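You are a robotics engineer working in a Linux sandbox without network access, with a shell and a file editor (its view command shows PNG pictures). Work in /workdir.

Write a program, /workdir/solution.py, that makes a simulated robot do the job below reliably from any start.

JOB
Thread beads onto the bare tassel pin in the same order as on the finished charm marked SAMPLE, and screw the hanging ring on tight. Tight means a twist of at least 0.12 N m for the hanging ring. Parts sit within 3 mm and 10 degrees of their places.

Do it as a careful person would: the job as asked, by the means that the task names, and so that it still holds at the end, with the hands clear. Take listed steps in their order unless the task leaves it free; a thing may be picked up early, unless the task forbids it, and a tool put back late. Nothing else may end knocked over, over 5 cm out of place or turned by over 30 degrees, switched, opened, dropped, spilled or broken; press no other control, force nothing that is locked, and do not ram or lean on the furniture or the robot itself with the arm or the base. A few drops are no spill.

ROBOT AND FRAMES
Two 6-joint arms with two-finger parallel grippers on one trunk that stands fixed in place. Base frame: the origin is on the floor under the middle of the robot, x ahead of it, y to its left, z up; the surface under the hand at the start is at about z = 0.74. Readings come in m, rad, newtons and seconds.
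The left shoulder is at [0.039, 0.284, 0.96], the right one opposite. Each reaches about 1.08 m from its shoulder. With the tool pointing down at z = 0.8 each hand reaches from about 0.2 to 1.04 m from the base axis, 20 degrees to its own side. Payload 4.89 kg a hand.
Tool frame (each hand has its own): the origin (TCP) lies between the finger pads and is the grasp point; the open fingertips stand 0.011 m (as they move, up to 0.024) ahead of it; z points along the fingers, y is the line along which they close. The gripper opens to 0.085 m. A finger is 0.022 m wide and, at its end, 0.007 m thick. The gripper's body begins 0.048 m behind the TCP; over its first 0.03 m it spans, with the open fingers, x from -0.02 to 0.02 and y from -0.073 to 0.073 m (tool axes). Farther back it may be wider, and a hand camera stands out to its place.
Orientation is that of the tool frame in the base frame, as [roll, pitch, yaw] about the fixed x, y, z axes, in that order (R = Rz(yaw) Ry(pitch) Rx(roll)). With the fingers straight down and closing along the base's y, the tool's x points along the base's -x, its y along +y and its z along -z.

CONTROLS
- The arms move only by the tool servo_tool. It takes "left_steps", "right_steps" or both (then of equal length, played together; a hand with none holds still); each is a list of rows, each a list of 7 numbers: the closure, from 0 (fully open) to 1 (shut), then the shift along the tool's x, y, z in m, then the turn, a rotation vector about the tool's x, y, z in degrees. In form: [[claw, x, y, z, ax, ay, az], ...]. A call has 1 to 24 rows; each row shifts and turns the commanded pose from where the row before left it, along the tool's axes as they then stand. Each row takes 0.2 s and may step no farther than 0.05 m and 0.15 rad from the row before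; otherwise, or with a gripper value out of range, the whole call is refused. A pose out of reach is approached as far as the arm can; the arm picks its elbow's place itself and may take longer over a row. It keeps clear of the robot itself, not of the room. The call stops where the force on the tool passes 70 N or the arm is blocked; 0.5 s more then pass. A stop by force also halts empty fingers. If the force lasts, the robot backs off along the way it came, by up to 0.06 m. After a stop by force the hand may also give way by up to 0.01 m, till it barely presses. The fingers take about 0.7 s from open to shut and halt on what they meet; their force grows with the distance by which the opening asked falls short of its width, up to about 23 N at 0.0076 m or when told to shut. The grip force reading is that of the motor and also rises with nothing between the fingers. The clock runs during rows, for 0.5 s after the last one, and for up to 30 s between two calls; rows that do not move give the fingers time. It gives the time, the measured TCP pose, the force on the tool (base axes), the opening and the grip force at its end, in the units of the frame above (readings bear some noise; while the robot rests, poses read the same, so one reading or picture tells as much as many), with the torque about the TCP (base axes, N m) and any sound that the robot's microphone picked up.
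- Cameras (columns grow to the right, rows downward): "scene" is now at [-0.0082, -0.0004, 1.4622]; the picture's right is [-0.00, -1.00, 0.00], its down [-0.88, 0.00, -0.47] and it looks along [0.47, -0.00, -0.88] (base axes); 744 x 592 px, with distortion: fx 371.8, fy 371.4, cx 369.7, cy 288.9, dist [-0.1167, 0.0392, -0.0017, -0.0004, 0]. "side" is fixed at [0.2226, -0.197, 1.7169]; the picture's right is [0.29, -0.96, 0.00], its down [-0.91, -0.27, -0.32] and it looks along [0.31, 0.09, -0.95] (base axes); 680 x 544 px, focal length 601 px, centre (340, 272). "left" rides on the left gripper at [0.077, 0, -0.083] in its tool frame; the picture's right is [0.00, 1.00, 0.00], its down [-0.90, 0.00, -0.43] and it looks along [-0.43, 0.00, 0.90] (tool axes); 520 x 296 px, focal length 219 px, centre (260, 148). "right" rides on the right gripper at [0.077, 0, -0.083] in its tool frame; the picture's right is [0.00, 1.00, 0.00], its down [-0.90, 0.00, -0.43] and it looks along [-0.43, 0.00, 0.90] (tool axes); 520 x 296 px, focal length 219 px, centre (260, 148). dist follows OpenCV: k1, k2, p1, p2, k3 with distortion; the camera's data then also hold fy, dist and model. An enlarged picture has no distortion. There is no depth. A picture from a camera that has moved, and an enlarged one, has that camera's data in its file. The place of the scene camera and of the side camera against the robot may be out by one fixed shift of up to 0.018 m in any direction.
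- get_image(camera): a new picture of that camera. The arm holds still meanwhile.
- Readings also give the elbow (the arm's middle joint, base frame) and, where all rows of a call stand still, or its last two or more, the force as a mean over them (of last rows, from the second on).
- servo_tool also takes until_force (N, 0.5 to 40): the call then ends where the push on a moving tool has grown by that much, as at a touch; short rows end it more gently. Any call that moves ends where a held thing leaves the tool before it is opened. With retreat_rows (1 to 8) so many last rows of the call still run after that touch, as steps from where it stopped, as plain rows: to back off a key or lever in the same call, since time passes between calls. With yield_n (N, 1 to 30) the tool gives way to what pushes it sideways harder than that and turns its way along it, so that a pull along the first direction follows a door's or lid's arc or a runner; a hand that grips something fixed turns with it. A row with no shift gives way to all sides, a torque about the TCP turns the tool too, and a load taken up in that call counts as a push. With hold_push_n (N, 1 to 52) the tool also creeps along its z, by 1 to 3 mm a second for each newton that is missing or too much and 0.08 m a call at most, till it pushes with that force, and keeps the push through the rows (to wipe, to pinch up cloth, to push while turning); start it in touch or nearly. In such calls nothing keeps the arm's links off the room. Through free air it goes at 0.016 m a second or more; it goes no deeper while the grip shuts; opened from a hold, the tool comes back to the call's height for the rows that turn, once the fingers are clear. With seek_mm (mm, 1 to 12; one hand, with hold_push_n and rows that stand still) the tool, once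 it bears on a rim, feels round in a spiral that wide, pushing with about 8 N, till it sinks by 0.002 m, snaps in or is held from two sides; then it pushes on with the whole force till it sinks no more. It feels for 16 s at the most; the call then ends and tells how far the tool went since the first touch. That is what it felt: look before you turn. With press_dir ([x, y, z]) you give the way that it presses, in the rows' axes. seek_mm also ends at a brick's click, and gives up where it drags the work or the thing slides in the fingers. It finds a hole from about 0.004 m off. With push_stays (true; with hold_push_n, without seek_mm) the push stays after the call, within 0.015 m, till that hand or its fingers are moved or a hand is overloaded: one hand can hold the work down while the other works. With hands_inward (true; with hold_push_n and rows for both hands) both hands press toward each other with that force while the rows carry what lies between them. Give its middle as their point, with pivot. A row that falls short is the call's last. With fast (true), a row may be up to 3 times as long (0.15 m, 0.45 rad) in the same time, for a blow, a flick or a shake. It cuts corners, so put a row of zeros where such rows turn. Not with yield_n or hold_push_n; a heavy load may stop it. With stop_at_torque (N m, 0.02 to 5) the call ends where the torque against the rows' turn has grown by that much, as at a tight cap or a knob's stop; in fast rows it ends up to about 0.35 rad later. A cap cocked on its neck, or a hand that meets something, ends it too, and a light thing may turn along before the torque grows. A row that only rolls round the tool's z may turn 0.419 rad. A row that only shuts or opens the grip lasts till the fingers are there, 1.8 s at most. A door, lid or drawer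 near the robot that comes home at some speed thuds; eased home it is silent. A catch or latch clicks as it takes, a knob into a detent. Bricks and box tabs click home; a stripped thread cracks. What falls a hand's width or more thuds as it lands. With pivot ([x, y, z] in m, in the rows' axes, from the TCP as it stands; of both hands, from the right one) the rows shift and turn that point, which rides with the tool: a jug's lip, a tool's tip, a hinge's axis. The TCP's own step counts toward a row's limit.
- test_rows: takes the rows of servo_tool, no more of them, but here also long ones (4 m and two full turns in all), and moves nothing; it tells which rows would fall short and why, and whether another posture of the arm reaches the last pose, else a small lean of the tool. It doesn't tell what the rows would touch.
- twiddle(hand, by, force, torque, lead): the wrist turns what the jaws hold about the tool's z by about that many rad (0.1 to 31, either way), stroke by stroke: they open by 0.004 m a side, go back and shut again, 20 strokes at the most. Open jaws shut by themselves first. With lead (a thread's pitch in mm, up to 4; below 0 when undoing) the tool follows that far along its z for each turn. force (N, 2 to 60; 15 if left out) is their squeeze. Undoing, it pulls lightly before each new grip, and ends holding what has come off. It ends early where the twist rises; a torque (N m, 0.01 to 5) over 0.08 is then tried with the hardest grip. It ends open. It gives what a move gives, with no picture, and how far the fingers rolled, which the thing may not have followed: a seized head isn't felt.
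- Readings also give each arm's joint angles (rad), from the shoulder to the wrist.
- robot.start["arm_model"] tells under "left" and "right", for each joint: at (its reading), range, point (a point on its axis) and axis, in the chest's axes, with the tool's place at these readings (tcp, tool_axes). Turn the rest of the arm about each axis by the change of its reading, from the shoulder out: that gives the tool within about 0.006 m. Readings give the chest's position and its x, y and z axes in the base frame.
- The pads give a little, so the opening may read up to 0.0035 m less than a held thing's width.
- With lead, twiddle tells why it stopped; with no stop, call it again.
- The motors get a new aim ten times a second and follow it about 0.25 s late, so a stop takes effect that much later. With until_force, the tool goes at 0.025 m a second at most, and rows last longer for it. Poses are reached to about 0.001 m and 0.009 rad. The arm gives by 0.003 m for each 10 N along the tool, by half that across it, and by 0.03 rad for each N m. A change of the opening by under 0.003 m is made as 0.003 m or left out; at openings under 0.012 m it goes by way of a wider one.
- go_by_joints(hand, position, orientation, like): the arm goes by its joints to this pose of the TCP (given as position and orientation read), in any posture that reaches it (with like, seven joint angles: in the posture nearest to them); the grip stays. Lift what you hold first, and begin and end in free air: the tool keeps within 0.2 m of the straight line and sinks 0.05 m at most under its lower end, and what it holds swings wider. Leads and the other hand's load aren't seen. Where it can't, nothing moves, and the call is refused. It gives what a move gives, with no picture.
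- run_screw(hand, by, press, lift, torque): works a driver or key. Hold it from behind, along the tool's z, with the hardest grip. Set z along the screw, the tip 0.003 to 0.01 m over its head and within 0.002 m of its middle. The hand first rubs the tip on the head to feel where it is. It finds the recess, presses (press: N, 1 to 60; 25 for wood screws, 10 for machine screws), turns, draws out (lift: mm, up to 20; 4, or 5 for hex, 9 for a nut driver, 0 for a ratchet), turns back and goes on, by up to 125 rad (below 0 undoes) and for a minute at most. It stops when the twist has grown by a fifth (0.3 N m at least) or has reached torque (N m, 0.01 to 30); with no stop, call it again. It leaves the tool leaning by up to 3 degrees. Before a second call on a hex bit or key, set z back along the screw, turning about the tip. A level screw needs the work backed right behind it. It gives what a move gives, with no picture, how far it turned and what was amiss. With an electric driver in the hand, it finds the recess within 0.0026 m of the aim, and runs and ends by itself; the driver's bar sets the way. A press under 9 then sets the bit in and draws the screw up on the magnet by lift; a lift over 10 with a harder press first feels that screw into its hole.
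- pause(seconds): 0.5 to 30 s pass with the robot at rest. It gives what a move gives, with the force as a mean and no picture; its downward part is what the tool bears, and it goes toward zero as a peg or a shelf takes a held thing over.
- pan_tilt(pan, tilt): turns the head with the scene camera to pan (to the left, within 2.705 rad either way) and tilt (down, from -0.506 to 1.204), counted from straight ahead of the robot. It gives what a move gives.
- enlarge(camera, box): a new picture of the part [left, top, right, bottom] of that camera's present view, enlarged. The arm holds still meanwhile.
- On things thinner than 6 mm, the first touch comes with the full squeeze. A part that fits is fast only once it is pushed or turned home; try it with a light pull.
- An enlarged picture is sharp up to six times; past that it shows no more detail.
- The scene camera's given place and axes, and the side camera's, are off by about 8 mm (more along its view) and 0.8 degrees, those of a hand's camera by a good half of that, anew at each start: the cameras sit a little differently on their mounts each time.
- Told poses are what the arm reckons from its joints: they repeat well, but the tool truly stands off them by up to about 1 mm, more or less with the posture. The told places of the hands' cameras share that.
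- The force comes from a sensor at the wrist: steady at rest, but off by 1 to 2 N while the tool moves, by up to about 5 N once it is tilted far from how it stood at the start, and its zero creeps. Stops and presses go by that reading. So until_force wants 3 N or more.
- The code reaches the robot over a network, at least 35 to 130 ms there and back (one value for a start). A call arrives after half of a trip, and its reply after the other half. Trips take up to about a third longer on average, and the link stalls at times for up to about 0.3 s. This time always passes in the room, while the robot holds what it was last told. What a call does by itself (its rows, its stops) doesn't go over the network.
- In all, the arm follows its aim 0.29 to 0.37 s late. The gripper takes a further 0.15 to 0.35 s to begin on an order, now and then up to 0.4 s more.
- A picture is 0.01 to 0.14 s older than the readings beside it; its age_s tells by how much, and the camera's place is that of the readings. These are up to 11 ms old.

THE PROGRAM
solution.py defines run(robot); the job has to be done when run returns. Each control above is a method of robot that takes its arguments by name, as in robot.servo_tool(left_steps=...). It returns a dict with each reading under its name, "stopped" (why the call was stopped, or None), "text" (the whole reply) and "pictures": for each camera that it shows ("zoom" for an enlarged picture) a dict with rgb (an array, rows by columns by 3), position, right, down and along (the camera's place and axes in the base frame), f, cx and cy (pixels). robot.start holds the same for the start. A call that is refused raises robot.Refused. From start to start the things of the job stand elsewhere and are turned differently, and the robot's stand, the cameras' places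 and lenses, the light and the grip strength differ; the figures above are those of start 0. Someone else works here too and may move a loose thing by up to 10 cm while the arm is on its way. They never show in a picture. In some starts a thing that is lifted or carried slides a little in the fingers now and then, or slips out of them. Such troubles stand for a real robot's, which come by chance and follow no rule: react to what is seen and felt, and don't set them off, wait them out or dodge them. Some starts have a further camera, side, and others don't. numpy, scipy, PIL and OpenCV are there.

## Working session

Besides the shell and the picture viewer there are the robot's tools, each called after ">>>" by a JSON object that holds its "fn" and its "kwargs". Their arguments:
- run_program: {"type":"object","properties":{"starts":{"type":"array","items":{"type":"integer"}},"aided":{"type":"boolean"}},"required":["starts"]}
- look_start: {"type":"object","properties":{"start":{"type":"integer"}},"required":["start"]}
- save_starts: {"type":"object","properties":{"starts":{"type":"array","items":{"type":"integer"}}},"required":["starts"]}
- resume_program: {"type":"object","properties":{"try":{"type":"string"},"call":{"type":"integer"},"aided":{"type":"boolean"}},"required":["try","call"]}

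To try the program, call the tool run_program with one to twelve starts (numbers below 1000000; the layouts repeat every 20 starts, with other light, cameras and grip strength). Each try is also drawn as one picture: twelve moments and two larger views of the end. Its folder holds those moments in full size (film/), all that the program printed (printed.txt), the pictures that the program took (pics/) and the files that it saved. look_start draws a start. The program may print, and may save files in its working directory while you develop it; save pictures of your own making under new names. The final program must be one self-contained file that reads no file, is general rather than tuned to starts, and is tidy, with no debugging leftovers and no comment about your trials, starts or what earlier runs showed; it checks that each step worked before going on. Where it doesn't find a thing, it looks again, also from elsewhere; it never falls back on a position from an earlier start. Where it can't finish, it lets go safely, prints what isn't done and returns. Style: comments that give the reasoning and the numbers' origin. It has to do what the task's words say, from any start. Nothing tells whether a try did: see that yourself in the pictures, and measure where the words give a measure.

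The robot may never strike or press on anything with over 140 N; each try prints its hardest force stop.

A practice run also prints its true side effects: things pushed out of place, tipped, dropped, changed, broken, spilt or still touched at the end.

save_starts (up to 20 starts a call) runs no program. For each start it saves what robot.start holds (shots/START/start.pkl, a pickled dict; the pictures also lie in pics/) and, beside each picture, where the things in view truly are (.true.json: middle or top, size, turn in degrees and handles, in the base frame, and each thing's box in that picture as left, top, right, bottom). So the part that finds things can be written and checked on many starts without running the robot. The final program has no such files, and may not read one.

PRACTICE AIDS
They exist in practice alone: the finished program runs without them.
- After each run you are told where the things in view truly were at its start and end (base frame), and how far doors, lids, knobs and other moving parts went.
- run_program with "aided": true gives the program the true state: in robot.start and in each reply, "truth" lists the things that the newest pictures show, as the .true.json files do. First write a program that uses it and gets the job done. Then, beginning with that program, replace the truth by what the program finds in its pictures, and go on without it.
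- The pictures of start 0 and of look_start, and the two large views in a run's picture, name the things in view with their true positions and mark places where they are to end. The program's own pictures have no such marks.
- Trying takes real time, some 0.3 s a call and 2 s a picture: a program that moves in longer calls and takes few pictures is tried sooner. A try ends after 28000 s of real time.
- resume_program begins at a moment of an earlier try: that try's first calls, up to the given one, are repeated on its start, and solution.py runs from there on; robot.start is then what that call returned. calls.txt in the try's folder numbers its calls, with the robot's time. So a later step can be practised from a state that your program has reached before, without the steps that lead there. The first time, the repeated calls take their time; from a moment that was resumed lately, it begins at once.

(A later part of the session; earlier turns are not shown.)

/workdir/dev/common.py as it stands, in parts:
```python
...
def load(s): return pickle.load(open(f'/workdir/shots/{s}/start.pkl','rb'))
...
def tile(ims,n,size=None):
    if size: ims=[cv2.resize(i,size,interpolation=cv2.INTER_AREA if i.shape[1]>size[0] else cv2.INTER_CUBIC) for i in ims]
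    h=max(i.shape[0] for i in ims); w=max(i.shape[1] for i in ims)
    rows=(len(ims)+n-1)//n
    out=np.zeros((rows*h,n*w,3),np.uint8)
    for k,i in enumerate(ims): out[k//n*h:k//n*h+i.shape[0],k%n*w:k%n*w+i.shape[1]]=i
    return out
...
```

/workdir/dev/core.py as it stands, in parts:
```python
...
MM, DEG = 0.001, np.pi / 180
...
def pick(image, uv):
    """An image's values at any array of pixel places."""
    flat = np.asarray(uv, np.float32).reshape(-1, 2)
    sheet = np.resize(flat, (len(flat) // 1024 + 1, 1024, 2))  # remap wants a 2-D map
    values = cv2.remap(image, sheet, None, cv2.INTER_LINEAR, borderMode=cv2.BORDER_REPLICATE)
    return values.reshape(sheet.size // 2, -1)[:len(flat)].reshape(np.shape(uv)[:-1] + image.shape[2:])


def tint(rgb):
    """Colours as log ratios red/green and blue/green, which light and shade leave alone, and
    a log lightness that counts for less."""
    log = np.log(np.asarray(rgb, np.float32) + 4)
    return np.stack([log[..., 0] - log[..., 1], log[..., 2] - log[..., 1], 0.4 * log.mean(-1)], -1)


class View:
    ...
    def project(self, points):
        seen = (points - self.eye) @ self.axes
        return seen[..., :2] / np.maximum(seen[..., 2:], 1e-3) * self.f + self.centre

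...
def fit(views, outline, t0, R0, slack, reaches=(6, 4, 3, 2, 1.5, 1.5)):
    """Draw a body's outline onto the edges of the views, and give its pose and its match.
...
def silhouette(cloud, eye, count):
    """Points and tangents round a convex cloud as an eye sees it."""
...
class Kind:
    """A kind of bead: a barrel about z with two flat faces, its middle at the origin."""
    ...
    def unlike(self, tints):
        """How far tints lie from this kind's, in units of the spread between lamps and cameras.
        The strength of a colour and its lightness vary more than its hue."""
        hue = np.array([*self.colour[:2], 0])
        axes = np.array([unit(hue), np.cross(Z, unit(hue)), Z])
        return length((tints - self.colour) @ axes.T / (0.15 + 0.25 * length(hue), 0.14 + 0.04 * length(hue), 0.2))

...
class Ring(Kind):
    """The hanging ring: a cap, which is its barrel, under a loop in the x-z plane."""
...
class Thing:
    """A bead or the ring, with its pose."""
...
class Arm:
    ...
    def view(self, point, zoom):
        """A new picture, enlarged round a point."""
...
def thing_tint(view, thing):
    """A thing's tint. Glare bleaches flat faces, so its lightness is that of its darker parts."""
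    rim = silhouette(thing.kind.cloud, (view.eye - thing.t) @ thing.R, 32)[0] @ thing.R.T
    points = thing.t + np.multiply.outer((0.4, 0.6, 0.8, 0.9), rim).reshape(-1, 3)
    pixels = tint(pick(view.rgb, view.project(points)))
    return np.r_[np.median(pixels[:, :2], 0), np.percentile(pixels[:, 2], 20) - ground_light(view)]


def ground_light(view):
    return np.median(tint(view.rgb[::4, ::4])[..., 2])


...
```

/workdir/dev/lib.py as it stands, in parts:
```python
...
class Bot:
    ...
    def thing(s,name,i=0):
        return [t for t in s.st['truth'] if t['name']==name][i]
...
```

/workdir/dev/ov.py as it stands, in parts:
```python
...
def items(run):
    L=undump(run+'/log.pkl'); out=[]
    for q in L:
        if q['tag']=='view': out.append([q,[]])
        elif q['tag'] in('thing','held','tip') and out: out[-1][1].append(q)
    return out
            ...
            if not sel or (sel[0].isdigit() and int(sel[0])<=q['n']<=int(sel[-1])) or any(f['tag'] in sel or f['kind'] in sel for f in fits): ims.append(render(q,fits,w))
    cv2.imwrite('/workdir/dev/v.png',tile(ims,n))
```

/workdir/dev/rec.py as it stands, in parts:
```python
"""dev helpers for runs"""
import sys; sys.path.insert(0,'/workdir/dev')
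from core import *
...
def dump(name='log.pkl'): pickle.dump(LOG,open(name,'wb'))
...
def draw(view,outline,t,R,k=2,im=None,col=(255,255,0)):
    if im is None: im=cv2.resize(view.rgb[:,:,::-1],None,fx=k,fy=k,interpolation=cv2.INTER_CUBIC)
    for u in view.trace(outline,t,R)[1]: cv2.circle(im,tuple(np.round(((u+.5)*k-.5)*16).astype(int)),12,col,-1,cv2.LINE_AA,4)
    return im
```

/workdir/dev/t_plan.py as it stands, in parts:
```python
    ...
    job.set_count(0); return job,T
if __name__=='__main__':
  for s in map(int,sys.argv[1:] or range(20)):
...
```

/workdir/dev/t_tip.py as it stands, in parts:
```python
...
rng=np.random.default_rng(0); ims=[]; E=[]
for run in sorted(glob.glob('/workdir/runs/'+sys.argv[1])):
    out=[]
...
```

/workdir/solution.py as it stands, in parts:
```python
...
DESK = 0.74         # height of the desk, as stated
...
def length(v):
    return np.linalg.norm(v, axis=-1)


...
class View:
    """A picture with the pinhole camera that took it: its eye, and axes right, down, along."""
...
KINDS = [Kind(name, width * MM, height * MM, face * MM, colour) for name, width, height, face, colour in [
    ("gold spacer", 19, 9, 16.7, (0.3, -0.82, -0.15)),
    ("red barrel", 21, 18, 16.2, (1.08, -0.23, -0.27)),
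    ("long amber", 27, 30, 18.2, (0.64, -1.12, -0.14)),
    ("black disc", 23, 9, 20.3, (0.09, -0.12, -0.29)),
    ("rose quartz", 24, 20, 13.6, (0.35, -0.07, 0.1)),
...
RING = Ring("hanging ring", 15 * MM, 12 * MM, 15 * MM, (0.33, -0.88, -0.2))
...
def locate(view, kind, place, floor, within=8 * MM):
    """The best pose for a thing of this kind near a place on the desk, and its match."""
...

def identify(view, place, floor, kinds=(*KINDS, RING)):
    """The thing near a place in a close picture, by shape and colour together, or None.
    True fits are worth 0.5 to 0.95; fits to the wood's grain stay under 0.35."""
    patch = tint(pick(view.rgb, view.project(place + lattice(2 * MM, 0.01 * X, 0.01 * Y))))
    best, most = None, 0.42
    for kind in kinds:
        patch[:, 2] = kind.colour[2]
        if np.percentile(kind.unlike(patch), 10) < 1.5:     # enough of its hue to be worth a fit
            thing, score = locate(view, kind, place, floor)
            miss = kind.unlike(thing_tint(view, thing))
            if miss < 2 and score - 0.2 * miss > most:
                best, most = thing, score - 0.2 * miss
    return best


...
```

>>> {"fn": "resume_program", "kwargs": {"try": "runs/016_start0", "call": 303, "aided": true}}

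```text
start 0: the program ran to its end; ended at 384 s after 20 calls; force stops 0; side effects: none; picture: runs/017_start0/film.png
truly, at the start (base frame, m): gold spacer bead middle [0.332, 0.024, 0.744], turned 106.0 degrees; red barrel bead middle [0.232, -0.222, 0.749], turned 159.0 degrees; long amber bead middle [0.344, -0.104, 0.755], turned -123.0 degrees; black disc bead middle [0.294, -0.096, 0.744], turned 155.0 degrees; rose quartz bead middle [0.243, -0.102, 0.75], turned -45.0 degrees; white disc bead middle [0.557, -0.137, 0.744], turned -44.0 degrees; green jade bead middle [0.432, 0.132, 0.747], turned -100.0 degrees; gold spacer bead middle [0.49, -0.181, 0.744], turned -105.0 degrees; hanging ring middle [0.322, -0.162, 0.757], turned 96.0 degrees; finished charm middle [0.498, 0.06, 0.885], turned -90.0 degrees; tassel pin middle [0.438, -0.11, 0.871], turned -90.0 degrees; purple amethyst bead middle [0.396, -0.365, 0.756], turned 90.0 degrees; bead board middle [0.398, -0.305, 0.743], turned -90.0 degrees; rubber band tin middle [0.473, 0.29, 0.761], turned -93.0 degrees; blue barrel bead middle [0.334, -0.302, 0.755], turned 90.0 degrees; paper clip box middle [0.378, 0.29, 0.76], turned -86.0 degrees
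truly, at the end (base frame, m): gold spacer bead middle [0.438, -0.11, 0.965], turned 110.0 degrees; red barrel bead middle [0.438, -0.11, 0.87], turned 53.0 degrees; long amber bead middle [0.439, -0.11, 0.894], turned -118.0 degrees; black disc bead middle [0.439, -0.11, 0.913], turned 154.0 degrees; rose quartz bead middle [0.438, -0.11, 0.927], turned -61.0 degrees; white disc bead middle [0.438, -0.11, 0.942], turned -43.0 degrees; green jade bead middle [0.438, -0.11, 0.953], turned -160.0 degrees; gold spacer bead middle [0.438, -0.109, 0.856], turned -78.0 degrees; hanging ring middle [0.438, -0.11, 0.99], turned 92.0 degrees; tassel pin middle [0.438, -0.11, 0.871], turned -92.0 degrees; finished charm middle [0.498, 0.06, 0.885], turned -90.0 degrees; bead board middle [0.398, -0.305, 0.743], turned -90.0 degrees; blue barrel bead middle [0.334, -0.302, 0.755], turned 90.0 degrees; purple amethyst bead middle [0.396, -0.365, 0.756], turned 90.0 degrees
start [ 437.6 -110.9 1012.4] F [-0.3 -0.3 -0.7] Tz -0.009 gap 0.0149 []
over [ 437.4 -110.2 1007.1] F [-0.4  0.5 -0.3] Tz -0.021 gap 0.0149 ([0.438, -0.11, 1.0], 1, 96.0, [0.982, 1.017])
STOP stopped in row 9 (right hand): the force on the tool changed by as much as was a
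seated [ 437.8 -110.1  998.7] F [0.  0.5 0.3] Tz -0.011 gap 0.0149 ([0.438, -0.11, 0.991], 0, 96.0, [0.974, 1.008])
open [ 437.8 -110.1  998.7] F [ 0.1  0.3 -0.1] Tz -0.021 gap 0.0319 ([0.438, -0.11, 0.991], 0, 96.0, [0.974, 1.008])
rest [ 437.8 -110.1  998.7] F [ 0.1  0.3 -0.1] Tz -0.021 gap 0.0319 ([0.438, -0.11, 0.991], 0, 96.0, [0.974, 1.008])
up [ 437.6 -110.3 1048.1] F [-0.1  0.1  0.3] Tz 0.01 gap 0.0319 ([0.438, -0.11, 0.991], 0, 96.0, [0.974, 1.008])
down [ 437.8 -109.6 1012.5] F [-0.8  0.  -0.2] Tz 0.0 gap 0.0319 ([0.438, -0.11, 0.991], 0, 96.0, [0.974, 1.008])
shut [ 437.7 -109.6 1012.5] F [-0.7  0.   0.3] Tz 0.0 gap 0.0041 ([0.438, -0.11, 0.991], 0, 90.0, [0.974, 1.008])
  turned [ 438.  -109.5 1012.6] F [ 0.4  0.5 -0.1] Tz -0.03 gap 0.0041 ([0.438, -0.11, 0.991], 0, 0.0, [0.974, 1.009])
  turned [ 438.2 -110.  1012.5] F [-0.1  0.1  0.3] Tz -0.04 gap 0.0041 ([0.438, -0.11, 0.991], 0, -89.0, [0.974, 1.008])
shut [ 438.3 -110.5 1013.5] F [-0.1  0.2  0.1] Tz 0.0 gap 0.0041 ([0.438, -0.11, 0.991], 0, -90.0, [0.973, 1.008])
  turned [ 437.7 -109.6 1013.2] F [ 0.3  0.2 -0.2] Tz -0.009 gap 0.0041 ([0.439, -0.11, 0.99], 0, -180.0, [0.973, 1.008])
  turned [ 437.7 -109.7 1013. ] F [ 0.9  0.6 -0.3] Tz -0.01 gap 0.0041 ([0.438, -0.11, 0.99], 0, 92.0, [0.973, 1.007])
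end [ 439.1 -109.9 1014.1] F [-0.1  0.1 -0.1] Tz 0.01 gap 0.0319 ([0.438, -0.11, 0.99], 0, 92.0, [0.973, 1.007])
```

```bash
cd /workdir; (cat dev/core.py; echo "TILT,FIRST,STROKES=12,180,9"; cat dev/exp_ring.py) > solution.py
```

```text
(no output)
```

>>> {"fn": "resume_program", "kwargs": {"try": "runs/016_start0", "call": 303, "aided": true}}

```text
start 0: the program ran to its end; ended at 501 s after 66 calls; force stops 0; side effects: none; picture: runs/018_start0/film.png
truly, at the start (base frame, m): gold spacer bead middle [0.332, 0.024, 0.744], turned 106.0 degrees; red barrel bead middle [0.232, -0.222, 0.749], turned 159.0 degrees; long amber bead middle [0.344, -0.104, 0.755], turned -123.0 degrees; black disc bead middle [0.294, -0.096, 0.744], turned 155.0 degrees; rose quartz bead middle [0.243, -0.102, 0.75], turned -45.0 degrees; white disc bead middle [0.557, -0.137, 0.744], turned -44.0 degrees; green jade bead middle [0.432, 0.132, 0.747], turned -100.0 degrees; gold spacer bead middle [0.49, -0.181, 0.744], turned -105.0 degrees; hanging ring middle [0.322, -0.162, 0.757], turned 96.0 degrees; finished charm middle [0.498, 0.06, 0.885], turned -90.0 degrees; tassel pin middle [0.438, -0.11, 0.871], turned -90.0 degrees; purple amethyst bead middle [0.396, -0.365, 0.756], turned 90.0 degrees; bead board middle [0.398, -0.305, 0.743], turned -90.0 degrees; rubber band tin middle [0.473, 0.29, 0.761], turned -93.0 degrees; blue barrel bead middle [0.334, -0.302, 0.755], turned 90.0 degrees; paper clip box middle [0.378, 0.29, 0.76], turned -86.0 degrees
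truly, at the end (base frame, m): gold spacer bead middle [0.438, -0.11, 0.965], turned 113.0 degrees; red barrel bead middle [0.438, -0.109, 0.87], turned 57.0 degrees; long amber bead middle [0.438, -0.109, 0.894], turned -113.0 degrees; black disc bead middle [0.438, -0.109, 0.913], turned 159.0 degrees; rose quartz bead middle [0.438, -0.109, 0.928], turned -57.0 degrees; white disc bead middle [0.438, -0.11, 0.942], turned -40.0 degrees; green jade bead middle [0.438, -0.11, 0.954], turned -158.0 degrees; gold spacer bead middle [0.438, -0.11, 0.856], turned -74.0 degrees; hanging ring middle [0.438, -0.11, 0.987], turned -37.0 degrees; tassel pin middle [0.438, -0.11, 0.871], turned -88.0 degrees; finished charm middle [0.498, 0.06, 0.885], turned -90.0 degrees; bead board middle [0.398, -0.305, 0.743], turned -90.0 degrees; blue barrel bead middle [0.334, -0.302, 0.755], turned 90.0 degrees; purple amethyst bead middle [0.396, -0.365, 0.756], turned 90.0 degrees
shut [ 437.8 -108.7 1014.2] F [ 0.9 -0.2 -0.7] Tz -0.0 gap 0.0041 ([0.438, -0.11, 0.989], 0, 90.0, [0.972, 1.007])
  turned [ 439.8 -110.2 1013.9] F [-0.7  0.1 -0.2] Tz -0.01 gap 0.0041 ([0.439, -0.11, 0.989], 0, 0.0, [0.972, 1.007])
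  turned [ 437.6 -111.4 1013.8] F [ 0.1  0.1 -0.4] Tz -0.021 gap 0.0041 ([0.438, -0.11, 0.989], 0, -89.0, [0.972, 1.006])
shut [ 439.4 -108.4 1014.8] F [ 0.4  0.2 -0.2] Tz 0.01 gap 0.0041 ([0.439, -0.11, 0.989], 0, -90.0, [0.972, 1.006])
  turned [ 439.7 -110.9 1014.6] F [ 0.  -0.1 -0.2] Tz -0.01 gap 0.0041 ([0.438, -0.111, 0.989], 0, 180.0, [0.971, 1.006])
  turned [ 437.3 -111.9 1014.3] F [-0.1  0.3 -0.3] Tz -0.03 gap 0.0041 ([0.438, -0.11, 0.988], 0, 92.0, [0.971, 1.006])
shut [ 438.9 -108.9 1014.7] F [-0.1  0.2 -0.4] Tz -0.0 gap 0.0041 ([0.439, -0.11, 0.988], 0, 90.0, [0.971, 1.006])
  turned [ 438.8 -110.2 1014.4] F [0.7 0.5 0.2] Tz -0.021 gap 0.0041 ([0.438, -0.11, 0.988], 0, 0.0, [0.971, 1.006])
  turned [ 438.4 -111.2 1014.3] F [0.1 0.6 0.1] Tz -0.02 gap 0.0041 ([0.438, -0.11, 0.988], 0, -89.0, [0.971, 1.006])
shut [ 438.2 -110.2 1014.8] F [-0.3  0.8 -0.4] Tz 0.01 gap 0.0041 ([0.438, -0.11, 0.988], 0, -90.0, [0.971, 1.005])
  turned [ 437.9 -110.1 1015. ] F [ 0.1  0.1 -0.6] Tz -0.02 gap 0.0041 ([0.438, -0.11, 0.988], 0, -180.0, [0.971, 1.005])
  turned [ 438.7 -110.  1014.9] F [ 0.4  0.1 -0.3] Tz -0.01 gap 0.0041 ([0.439, -0.11, 0.988], 0, 91.0, [0.971, 1.005])
shut [ 437.  -109.5 1015.9] F [ 0.   0.  -0.2] Tz 0.01 gap 0.0041 ([0.437, -0.11, 0.987], 0, 90.0, [0.97, 1.005])
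  turned [ 438.4 -109.1 1015.7] F [ 0.3 -0.6 -0.3] Tz -0.02 gap 0.0041 ([0.438, -0.109, 0.987], 0, 0.0, [0.97, 1.005])
STOP stopped in row 4 (right hand): the torque grew by the amount asked; the commande
  turned [ 438.6 -109.2 1015.6] F [ 0.3  0.8 -0.6] Tz 0.009 gap 0.0041 ([0.438, -0.109, 0.987], 0, -24.0, [0.97, 1.005])
shut [ 437.5 -110.8 1015.3] F [ 0.3  0.6 -0.1] Tz 0.001 gap 0.0041 ([0.438, -0.111, 0.987], 0, -25.0, [0.97, 1.004])
STOP stopped in row 3 (right hand): the torque grew by the amount asked; the commande
  turned [ 437.6 -110.7 1015.3] F [0.5 0.4 0.7] Tz 0.11 gap 0.0041 ([0.438, -0.111, 0.987], 0, -30.0, [0.97, 1.005])
STOP stopped in row 3 (right hand): the torque grew by the amount asked; the commande
  turned [ 437.6 -110.6 1015.3] F [ 0.3  0.1 -0.4] Tz 0.11 gap 0.0041 ([0.438, -0.111, 0.987], 0, -37.0, [0.97, 1.004])
end [ 438.1 -109.1 1015.7] F [0.2 0.7 0.2] Tz 0.001 gap 0.0319 ([0.438, -0.11, 0.987], 0, -37.0, [0.97, 1.004])
```

```bash
cd /workdir; head -22 runs/018_start0/printed.txt
```

```text
start [ 437.6 -110.9 1012.4] F [-0.3 -0.3 -0.7] Tz -0.009 gap 0.0149 []
over [ 437.6 -105.  1007.3] F [-0.4  0.5  0.2] Tz 0.001 gap 0.0149 ([0.438, -0.107, 1.0], 12, 96.0, [0.981, 1.019])
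STOP stopped in row 9 (right hand): the force on the tool changed by as much as was a
seated [ 437.5 -105.   998.9] F [-0.6  0.8  1. ] Tz -0.025 gap 0.0149 ([0.438, -0.108, 0.992], 6, 97.0, [0.973, 1.01])
turned [ 441.5 -107.1  998.8] F [-0.1  0.2  3.2] Tz 0.018 gap 0.0149 ([0.439, -0.109, 0.992], 6, 37.0, [0.973, 1.01])
turned [ 442.5 -111.8  998.3] F [ 0.3 -0.1  2.4] Tz -0.009 gap 0.0149 ([0.439, -0.11, 0.991], 0, -22.0, [0.974, 1.009])
turned [ 438.5 -114.1  997.8] F [1.6 0.3 1.9] Tz -0.019 gap 0.0149 ([0.438, -0.11, 0.991], 0, -81.0, [0.973, 1.008])
open [ 438.7 -114.   996.9] F [ 0.4 -0.4 -0.7] Tz 0.007 gap 0.0319 ([0.438, -0.11, 0.991], 0, -81.0, [0.974, 1.008])
rest [ 438.7 -114.   996.9] F [ 0.4 -0.4 -0.7] Tz 0.007 gap 0.0319 ([0.438, -0.11, 0.991], 0, -81.0, [0.974, 1.008])
up [ 438.  -114.  1046.3] F [ 0.6 -0.3 -0.9] Tz 0.013 gap 0.0319 ([0.438, -0.11, 0.991], 0, -81.0, [0.974, 1.008])
down [ 438.3 -109.7 1012.5] F [ 0.   0.5 -0.4] Tz 0.0 gap 0.0319 ([0.438, -0.11, 0.991], 0, -81.0, [0.974, 1.008])
shut [ 438.3 -109.7 1012.5] F [-0.1  0.3 -0.4] Tz -0.01 gap 0.0041 ([0.438, -0.11, 0.991], 0, -90.0, [0.974, 1.008])
  turned [ 438.1 -109.7 1012.3] F [0.4 0.6 0. ] Tz -0.03 gap 0.0041 ([0.438, -0.11, 0.991], 0, -180.0, [0.973, 1.008])
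  turned [ 438. -110. 1012.] F [ 0.3  0.2 -0.6] Tz -0.02 gap 0.0041 ([0.438, -0.11, 0.99], 0, 91.0, [0.973, 1.008])
shut [ 437.9 -109.7 1012.8] F [ 0.8  0.3 -0.4] Tz 0.0 gap 0.0041 ([0.438, -0.11, 0.99], 0, 90.0, [0.973, 1.008])
  turned [ 437.9 -109.7 1012.6] F [ 0.3  0.1 -0.3] Tz -0.02 gap 0.0041 ([0.438, -0.11, 0.99], 0, 0.0, [0.973, 1.008])
  turned [ 438.  -109.7 1012.4] F [0.  0.3 0.2] Tz -0.02 gap 0.0041 ([0.438, -0.11, 0.99], 0, -89.0, [0.973, 1.007])
shut [ 437.8 -109.5 1013.2] F [0.4 0.7 0. ] Tz -0.01 gap 0.0041 ([0.438, -0.11, 0.99], 0, -90.0, [0.973, 1.007])
  turned [ 438.5 -110.5 1013. ] F [-0.3  0.4 -0.6] Tz -0.009 gap 0.0041 ([0.438, -0.111, 0.99], 0, -180.0, [0.972, 1.007])
  turned [ 438.3 -110.4 1013.1] F [ 0.  -0.1  0.2] Tz -0.01 gap 0.0041 ([0.438, -0.11, 0.99], 0, 92.0, [0.972, 1.007])
shut [ 437.8 -108.7 1014.2] F [ 0.9 -0.2 -0.7] Tz -0.0 gap 0.0041 ([0.438, -0.11, 0.989], 0, 90.0, [0.972, 1.007])
  turned [ 439.8 -110.2 1013.9] F [-0.7  0.1 -0.2] Tz -0.01 gap 0.0041 ([0.439, -0.11, 0.989], 0, 0.0, [0.972, 1.007])
```

```bash
cd /workdir; cp dev/solution_016.py solution.py
cat > dev/sets.py <<'E'
"""collect close-ups and in-hand pictures of traced runs: sets.py 'GLOB' ... -> /tmp/sets.pkl"""
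import sys; sys.path.insert(0,'/workdir/dev')
from rec import *; import glob
BY={k.name:k for k in KINDS+[RING]}
def nm(t): return t['name'].replace(' bead','')
def collect(globs):
    close,held=[],[]
    for run in sorted(sum((glob.glob('/workdir/runs/'+g) for g in globs),[])):
        try: L=pickle.load(open(run+'/log.pkl','rb'))
        except FileNotFoundError: continue
        q=None
        for e in L:
            if e['tag']=='view': q=e; q['run']=run.split('/')[-1]
            elif not q or not q.get('truth'): continue
            elif e['tag']=='say' and e['text'].startswith('identify') and e['n']==q['n']:
                T=[t for t in q['truth'] if nm(t) in BY and length((np.array(t['centre'])-q['point'])[:2])<.016 and abs(t['centre'][2]-q['point'][2])<.013]
                T.sort(key=lambda t:length(np.array(t['centre'])-q['point']))
                close.append((q,T[0] if T else None))
            elif e['tag']=='held':
                pos=q['p']+q['R']@np.array([0,0,.02]); T=[t for t in q['truth'] if nm(t)==e['kind']]
                if T: held.append((q,e,min(T,key=lambda t:length(np.array(t['centre'])-pos))))
    return close,held
def vw(q):
    p=dict(q); 
    if p['rgb'].ndim==1: p['rgb']=cv2.imdecode(p['rgb'],1)
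    return View(p,q['eye'],q['axes'])
if __name__=='__main__':
    S=collect(sys.argv[1:]); pickle.dump(S,open('/tmp/sets.pkl','wb')); print(len(S[0]),sum(t is not None for _,t in S[0]),len(S[1]))
E
python dev/sets.py '015*' '016*'
cat > dev/t_tint.py <<'E'
import sys; sys.path.insert(0,'/workdir/dev')
from sets import *
close,_=pickle.load(open('/tmp/sets.pkl','rb'))
rows=[]
for q,T in close:
    if not T or q['point'][2]>.78: continue
    v=vw(q); k=BY[nm(T)]; floor=DESK+(.006 if T['foot_top_z'][0]>.743 else 0)
    th,sc=locate(v,k,q['point'],floor)
    rows.append((q,T,th.t,th.R,sc))
pickle.dump(rows,open('/tmp/loc.pkl','wb')); print(len(rows))
E
time python dev/t_tint.py
```

```text
728 408 174
353
real	0m35.440s
user	0m34.234s
sys	0m1.456s
```

```bash
cd /workdir; cat > dev/t_tint2.py <<'E'
import sys; sys.path.insert(0,'/workdir/dev')
from sets import *
from collections import defaultdict
rows=pickle.load(open('/tmp/loc.pkl','rb'))
def pixels(view,thing,shares):
    rim=silhouette(thing.kind.cloud,(view.eye-thing.t)@thing.R,32)[0]@thing.R.T
    return pick(view.rgb,view.project(thing.t+np.multiply.outer(shares,rim).reshape(-1,3)))
def v0(v,th): return thing_tint(v,th)
def v1(v,th):
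    px=pixels(v,th,np.arange(.4,.96,.05)); t=tint(px); t=t[np.argsort(t[:,2])]
    t=t[len(t)//20:len(t)*7//20]
    return np.median(t,0)-ground_light(v)*Z
def v2(v,th):
    px=pixels(v,th,np.arange(.4,.96,.05)); t=tint(px); ok=px.max(1)<240
    u=t[ok] if ok.mean()>.08 else t
    return np.r_[np.median(u[:,:2],0),np.percentile(u[:,2],20)-ground_light(v)]
def v3(v,th):
    px=pixels(v,th,np.arange(.4,.96,.05)); t=tint(px); ok=px.max(1)<240
    u=t[ok] if ok.mean()>.08 else t; u=u[u[:,2]<=np.median(u[:,2])]
    return np.median(u,0)-ground_light(v)*Z
V=dict(v0=v0,v1=v1,v2=v2,v3=v3); D={n:defaultdict(list) for n in V}
for q,T,t,R,sc in rows:
    if sc<.4: print('low',q['run'],q['n'],T['name'],round(sc,2)); continue
    v=vw(q); th=Thing(BY[nm(T)],t,R)
    for n,f in V.items(): D[n][nm(T)].append(f(v,th))
np.set_printoptions(precision=2)
for n in V:
    print(n)
    for k,a in D[n].items():
        a=np.array(a); m=np.median(a,0); kk=Kind(k,1,1,1,tuple(m)); u=kk.unlike(a); u0=BY[k].unlike(a)
        print(f'  {k:16s}',len(a),m,'was',BY[k].colour,'sd',a.std(0),'unlike90/max',np.percentile(u,90).round(2),u.max().round(2),'| old',np.percentile(u0,90).round(2),u0.max().round(2))
E
python dev/t_tint2.py
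```

```text
low 016_start2 283 rose quartz bead 0.18
low 016_start7 343 hanging ring 0.38
low 016_start7 425 hanging ring 0.4
v0
  purple amethyst  36 [ 0.4   0.51 -0.16] was (0.41, 0.56, -0.15) sd [0.03 0.06 0.03] unlike90/max 0.55 0.97 | old 0.54 0.78
  blue barrel      26 [-0.14  0.48 -0.22] was (-0.22, 0.56, -0.25) sd [0.06 0.06 0.05] unlike90/max 0.79 0.97 | old 0.71 0.73
  red barrel       23 [ 0.96 -0.14 -0.28] was (1.08, -0.23, -0.27) sd [0.13 0.08 0.07] unlike90/max 1.02 1.42 | old 1.19 1.34
  long amber       30 [ 0.59 -0.9  -0.08] was (0.64, -1.12, -0.14) sd [0.04 0.09 0.09] unlike90/max 0.79 0.89 | old 1.04 1.09
  white disc       21 [ 0.03 -0.07  0.27] was (0.04, -0.12, 0.25) sd [0.03 0.04 0.09] unlike90/max 0.94 1.26 | old 0.93 1.28
  gold spacer      80 [ 0.19 -0.67 -0.2 ] was (0.3, -0.82, -0.15) sd [0.12 0.3  0.09] unlike90/max 2.13 2.22 | old 2.39 2.53
  green jade       25 [-0.58 -0.32 -0.16] was (-0.5, -0.37, -0.14) sd [0.11 0.05 0.08] unlike90/max 1.07 1.72 | old 0.92 1.48
  black disc       41 [ 0.07 -0.07 -0.25] was (0.09, -0.12, -0.29) sd [0.06 0.08 0.05] unlike90/max 0.79 1.0 | old 0.98 1.26
  hanging ring     35 [ 0.3  -0.81 -0.24] was (0.33, -0.88, -0.2) sd [0.07 0.1  0.07] unlike90/max 0.8 1.46 | old 0.88 1.39
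  rose quartz      33 [ 0.33 -0.02  0.09] was (0.35, -0.07, 0.1) sd [0.05 0.05 0.08] unlike90/max 0.81 1.09 | old 0.95 1.17
v1
  purple amethyst  36 [ 0.41  0.51 -0.15] was (0.41, 0.56, -0.15) sd [0.03 0.06 0.03] unlike90/max 0.5 0.84 | old 0.61 0.66
  blue barrel      26 [-0.17  0.5  -0.19] was (-0.22, 0.56, -0.25) sd [0.05 0.05 0.06] unlike90/max 0.75 0.86 | old 0.58 0.63
  red barrel       23 [ 1.15 -0.39 -0.26] was (1.08, -0.23, -0.27) sd [0.11 0.11 0.08] unlike90/max 1.15 1.4 | old 1.49 1.93
  long amber       30 [ 0.64 -1.17 -0.07] was (0.64, -1.12, -0.14) sd [0.04 0.09 0.09] unlike90/max 0.72 1.08 | old 0.9 0.95
  white disc       21 [ 0.04 -0.08  0.3 ] was (0.04, -0.12, 0.25) sd [0.04 0.04 0.09] unlike90/max 1.08 1.61 | old 0.87 1.31
  gold spacer      80 [ 0.34 -0.92 -0.16] was (0.3, -0.82, -0.15) sd [0.09 0.16 0.12] unlike90/max 1.51 1.69 | old 1.44 1.78
  green jade       25 [-0.57 -0.39 -0.14] was (-0.5, -0.37, -0.14) sd [0.08 0.05 0.09] unlike90/max 0.94 1.94 | old 0.84 1.85
  black disc       41 [ 0.08 -0.06 -0.23] was (0.09, -0.12, -0.29) sd [0.05 0.08 0.05] unlike90/max 0.83 1.0 | old 0.94 1.21
  hanging ring     35 [ 0.42 -1.02 -0.24] was (0.33, -0.88, -0.2) sd [0.06 0.17 0.07] unlike90/max 0.87 1.7 | old 1.39 2.25
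  rose quartz      33 [ 0.38 -0.08  0.1 ] was (0.35, -0.07, 0.1) sd [0.04 0.05 0.08] unlike90/max 0.97 1.17 | old 0.96 1.19
v2
  purple amethyst  36 [ 0.4   0.51 -0.15] was (0.41, 0.56, -0.15) sd [0.03 0.06 0.03] unlike90/max 0.57 0.97 | old 0.57 0.78
  blue barrel      26 [-0.14  0.48 -0.19] was (-0.22, 0.56, -0.25) sd [0.06 0.07 0.06] unlike90/max 0.85 0.99 | old 0.71 0.72
  red barrel       23 [ 0.97 -0.13 -0.26] was (1.08, -0.23, -0.27) sd [0.13 0.09 0.08] unlike90/max 1.02 1.47 | old 1.2 1.38
  long amber       30 [ 0.6  -0.94 -0.07] was (0.64, -1.12, -0.14) sd [0.04 0.09 0.08] unlike90/max 0.78 1.01 | old 1.04 1.1
  white disc       21 [ 0.03 -0.07  0.3 ] was (0.04, -0.12, 0.25) sd [0.03 0.03 0.11] unlike90/max 1.15 1.67 | old 0.97 1.43
  gold spacer      80 [ 0.23 -0.76 -0.16] was (0.3, -0.82, -0.15) sd [0.11 0.24 0.16] unlike90/max 1.67 2.28 | old 1.64 2.38
  green jade       25 [-0.58 -0.3  -0.14] was (-0.5, -0.37, -0.14) sd [0.11 0.06 0.09] unlike90/max 1.14 1.77 | old 1.0 1.43
  black disc       41 [ 0.07 -0.07 -0.23] was (0.09, -0.12, -0.29) sd [0.06 0.08 0.05] unlike90/max 0.83 1.01 | old 1.01 1.32
  hanging ring     35 [ 0.31 -0.81 -0.24] was (0.33, -0.88, -0.2) sd [0.07 0.12 0.07] unlike90/max 0.8 1.7 | old 0.93 1.61
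  rose quartz      33 [ 0.32 -0.03  0.1 ] was (0.35, -0.07, 0.1) sd [0.04 0.05 0.08] unlike90/max 0.88 1.15 | old 0.95 1.16
v3
  purple amethyst  36 [ 0.41  0.51 -0.13] was (0.41, 0.56, -0.15) sd [0.03 0.06 0.03] unlike90/max 0.51 0.89 | old 0.63 0.7
  blue barrel      26 [-0.16  0.49 -0.17] was (-0.22, 0.56, -0.25) sd [0.06 0.05 0.06] unlike90/max 0.83 0.91 | old 0.67 0.72
  red barrel       23 [ 1.12 -0.36 -0.24] was (1.08, -0.23, -0.27) sd [0.11 0.11 0.08] unlike90/max 1.11 1.49 | old 1.31 1.68
  long amber       30 [ 0.63 -1.16 -0.04] was (0.64, -1.12, -0.14) sd [0.04 0.11 0.08] unlike90/max 0.79 1.09 | old 0.89 0.99
  white disc       21 [ 0.04 -0.08  0.33] was (0.04, -0.12, 0.25) sd [0.04 0.04 0.11] unlike90/max 1.2 1.77 | old 0.78 1.36
  gold spacer      80 [ 0.31 -0.87 -0.04] was (0.3, -0.82, -0.15) sd [0.1  0.26 0.17] unlike90/max 2.09 2.56 | old 1.88 2.42
  green jade       25 [-0.6  -0.38 -0.12] was (-0.5, -0.37, -0.14) sd [0.08 0.05 0.09] unlike90/max 0.94 1.78 | old 0.95 1.51
  black disc       41 [ 0.07 -0.05 -0.21] was (0.09, -0.12, -0.29) sd [0.06 0.08 0.07] unlike90/max 0.96 1.24 | old 1.13 1.74
  hanging ring     35 [ 0.41 -0.95 -0.22] was (0.33, -0.88, -0.2) sd [0.06 0.17 0.07] unlike90/max 0.9 1.87 | old 1.22 2.13
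  rose quartz      33 [ 0.37 -0.07  0.12] was (0.35, -0.07, 0.1) sd [0.05 0.05 0.08] unlike90/max 0.88 1.18 | old 0.82 1.1
```

```bash
cd /workdir; python - <<'E'
import sys; sys.path.insert(0,'/workdir/dev')
from sets import *; from common import tile
rows=pickle.load(open('/tmp/loc.pkl','rb')); ims=[]
R_=[r for r in rows if nm(r[1])=='hanging ring']
R_.sort(key=lambda r:(r[1]['tilt']<20,length(r[0]['eye']-r[2])))
sel=[r for r in R_ if r[1]['tilt']>20][:8:2]+[r for r in R_ if r[1]['tilt']<20][:12]
for q,T,t,R,sc in sel:
    v=vw(q); im=cv2.resize(v.rgb[:,:,::-1],None,fx=3,fy=3,interpolation=cv2.INTER_CUBIC); draw(v,RING.outline,t,R,3,im)
    c=(v.project(t+R[:,2]*.011)*3).astype(int); h=int(.021*v.f*3/length(v.eye-t))
    im=np.pad(im,((h,h),(h,h),(0,0)))[c[1]:c[1]+2*h,c[0]:c[0]+2*h]; im=cv2.resize(im,(390,390)); cv2.putText(im,f"{q['run'][4:]} {q['n']} {sc:.2f}",(3,14),0,.5,(0,255,0)); ims.append(im)
cv2.imwrite('dev/v.png',tile(ims,4))
E
```

```text
(no output)
```

View /workdir/dev/v.png

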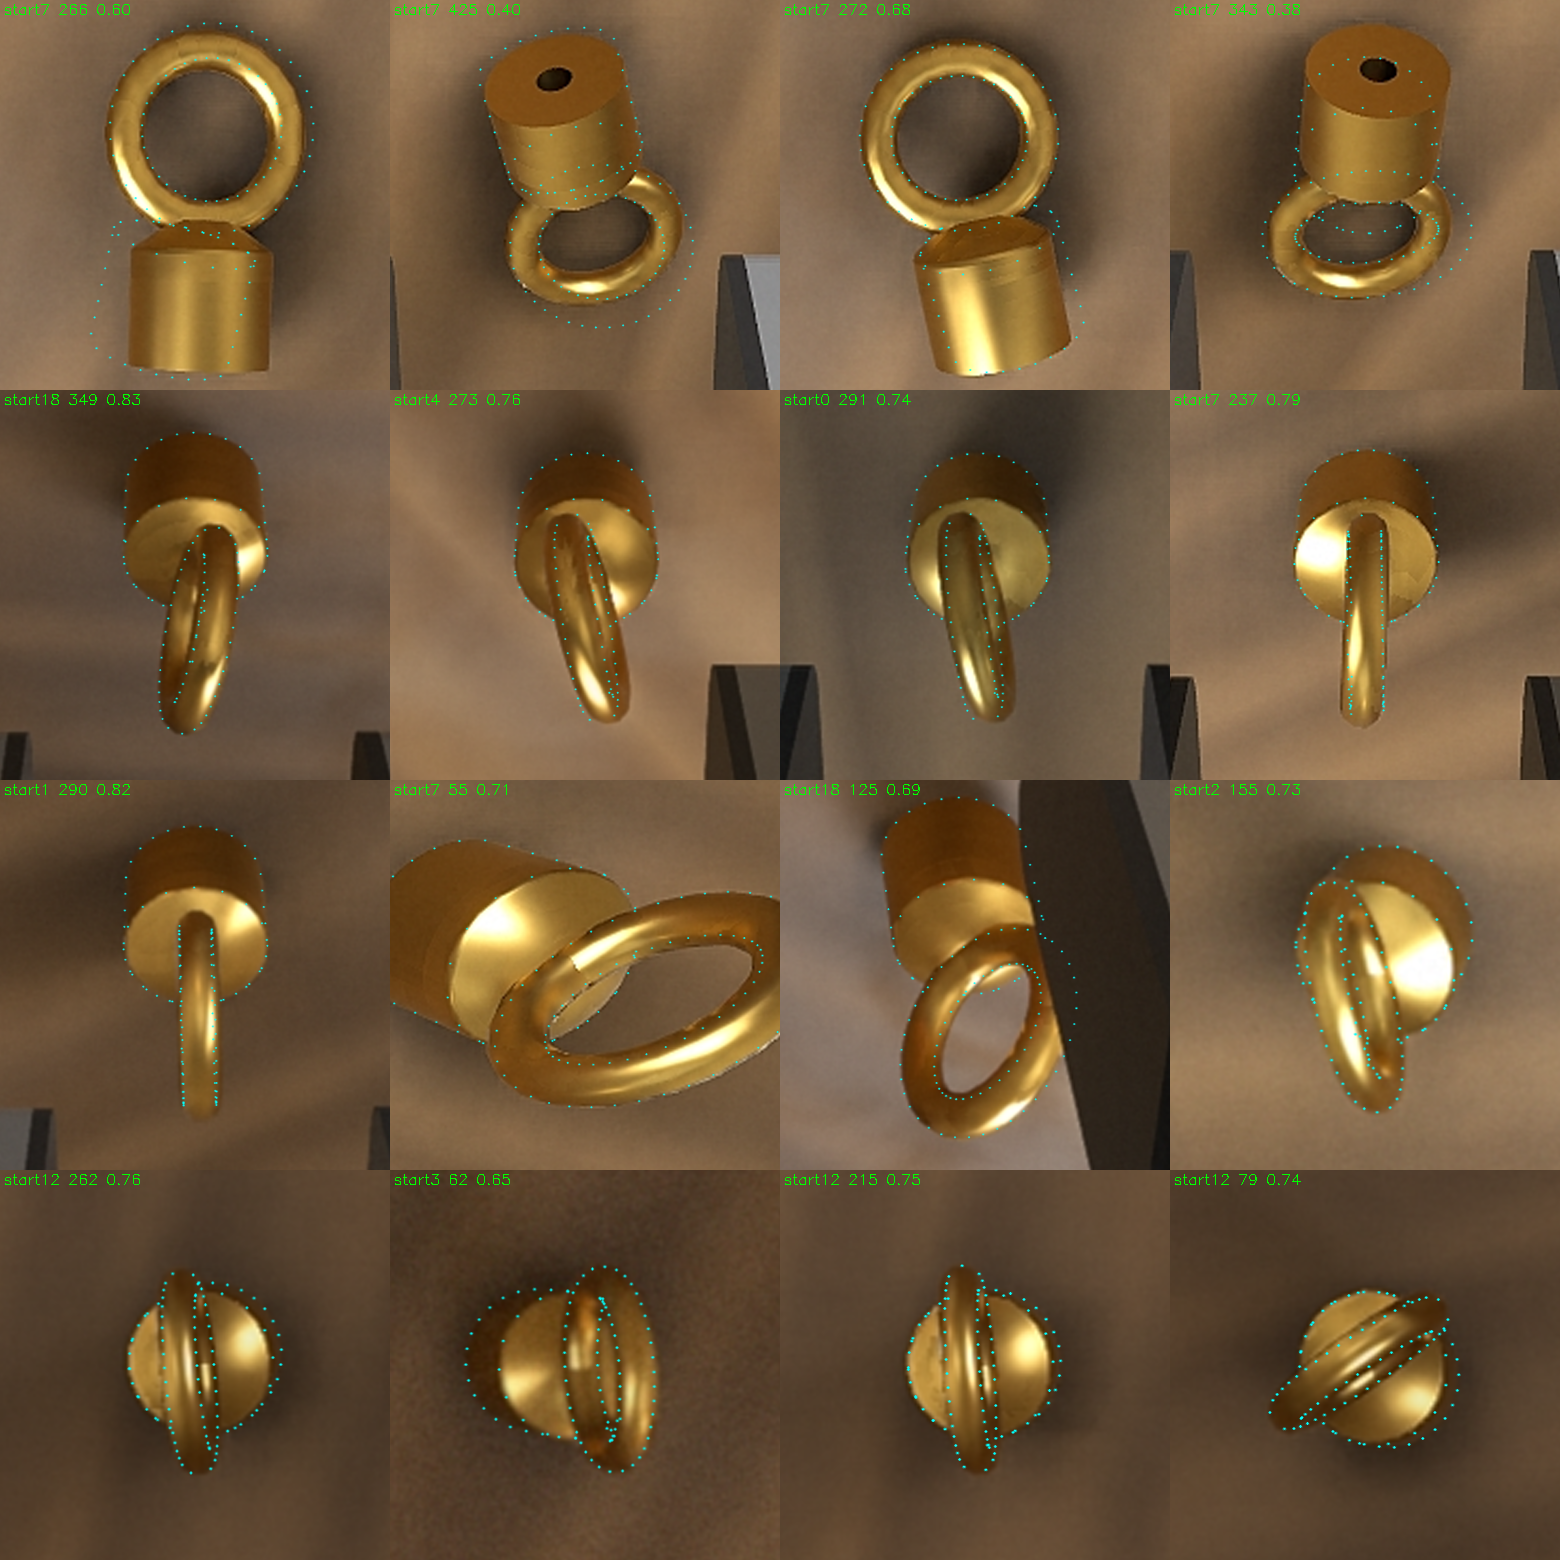

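```bash
cd /workdir; for r in 015_start1 016_start0 016_start4; do tail -14 runs/$r/trace.txt | grep -o "twist [A-Za-z]*\|Tz [-0-9.]*" | tr '\n' ' '; echo; done
python - <<'E'
import sys; sys.path.insert(0,'/workdir/dev')
from sets import *
rows=[r for r in pickle.load(open('/tmp/loc.pkl','rb')) if nm(r[1])=='hanging ring' and r[1]['tilt']<20 and r[4]>.6]
V=[(vw(q),t,R) for q,T,t,R,sc in rows]; print(len(V))
def score(P):
    Ring.LOOP,Ring.WIRE,Ring.RISE=np.array(P[:3])*MM; k=Ring('r',P[3]*MM,P[4]*MM,P[3]*MM,(0,0,0)); s=[]
    for v,t,R in V:
        t=np.r_[t[:2],(DESK+(.006 if t[2]>.749 else 0))+k.height/2]
        s.append(fit([v],k.outline,t,R,(.003,.003,1e-5,1e-4,1e-4,.2),(2,1.5,1.5))[2])
    return np.mean(s)
P=np.array([8.6,1.6,17.7,15,12]); best=score(P); print(best)
for step in (.3,.15,.1):
  for rep in range(2):
    for i in range(5):
        for d in (step,-step):
            Q=P.copy(); Q[i]+=d; s=score(Q)
            if s>best: best,P=s,Q
  print(P,best)
E
```

```text
twist False Tz 0.14 twist False Tz 0.14 twist False Tz 0.16 twist False Tz 0.19 Tz -0.01 twist False Tz 0.0 Tz 0.09 twist True Tz 0.0 twist False Tz 0.03 twist False Tz 0.18 twist False Tz 0.23 Tz -0.01 Tz -0.01 
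twist False Tz 0.07 twist False Tz 0.09 twist False Tz 0.13 twist False Tz 0.1 twist False Tz 0.12 twist False Tz 0.14 twist False Tz 0.13 twist False Tz 0.15 twist False Tz 0.17 twist False Tz 0.2 twist False Tz 0.19 twist False Tz 0.22 Tz 0.0 Tz -0.01 
27
0.7327537778443839
[ 8.6  1.9 17.7 14.7 12. ] 0.7646159655120295
[ 8.6  1.9 17.7 14.7 12. ] 0.7646159655120295
[ 8.6  1.9 17.6 14.7 12. ] 0.7653469578458035
```

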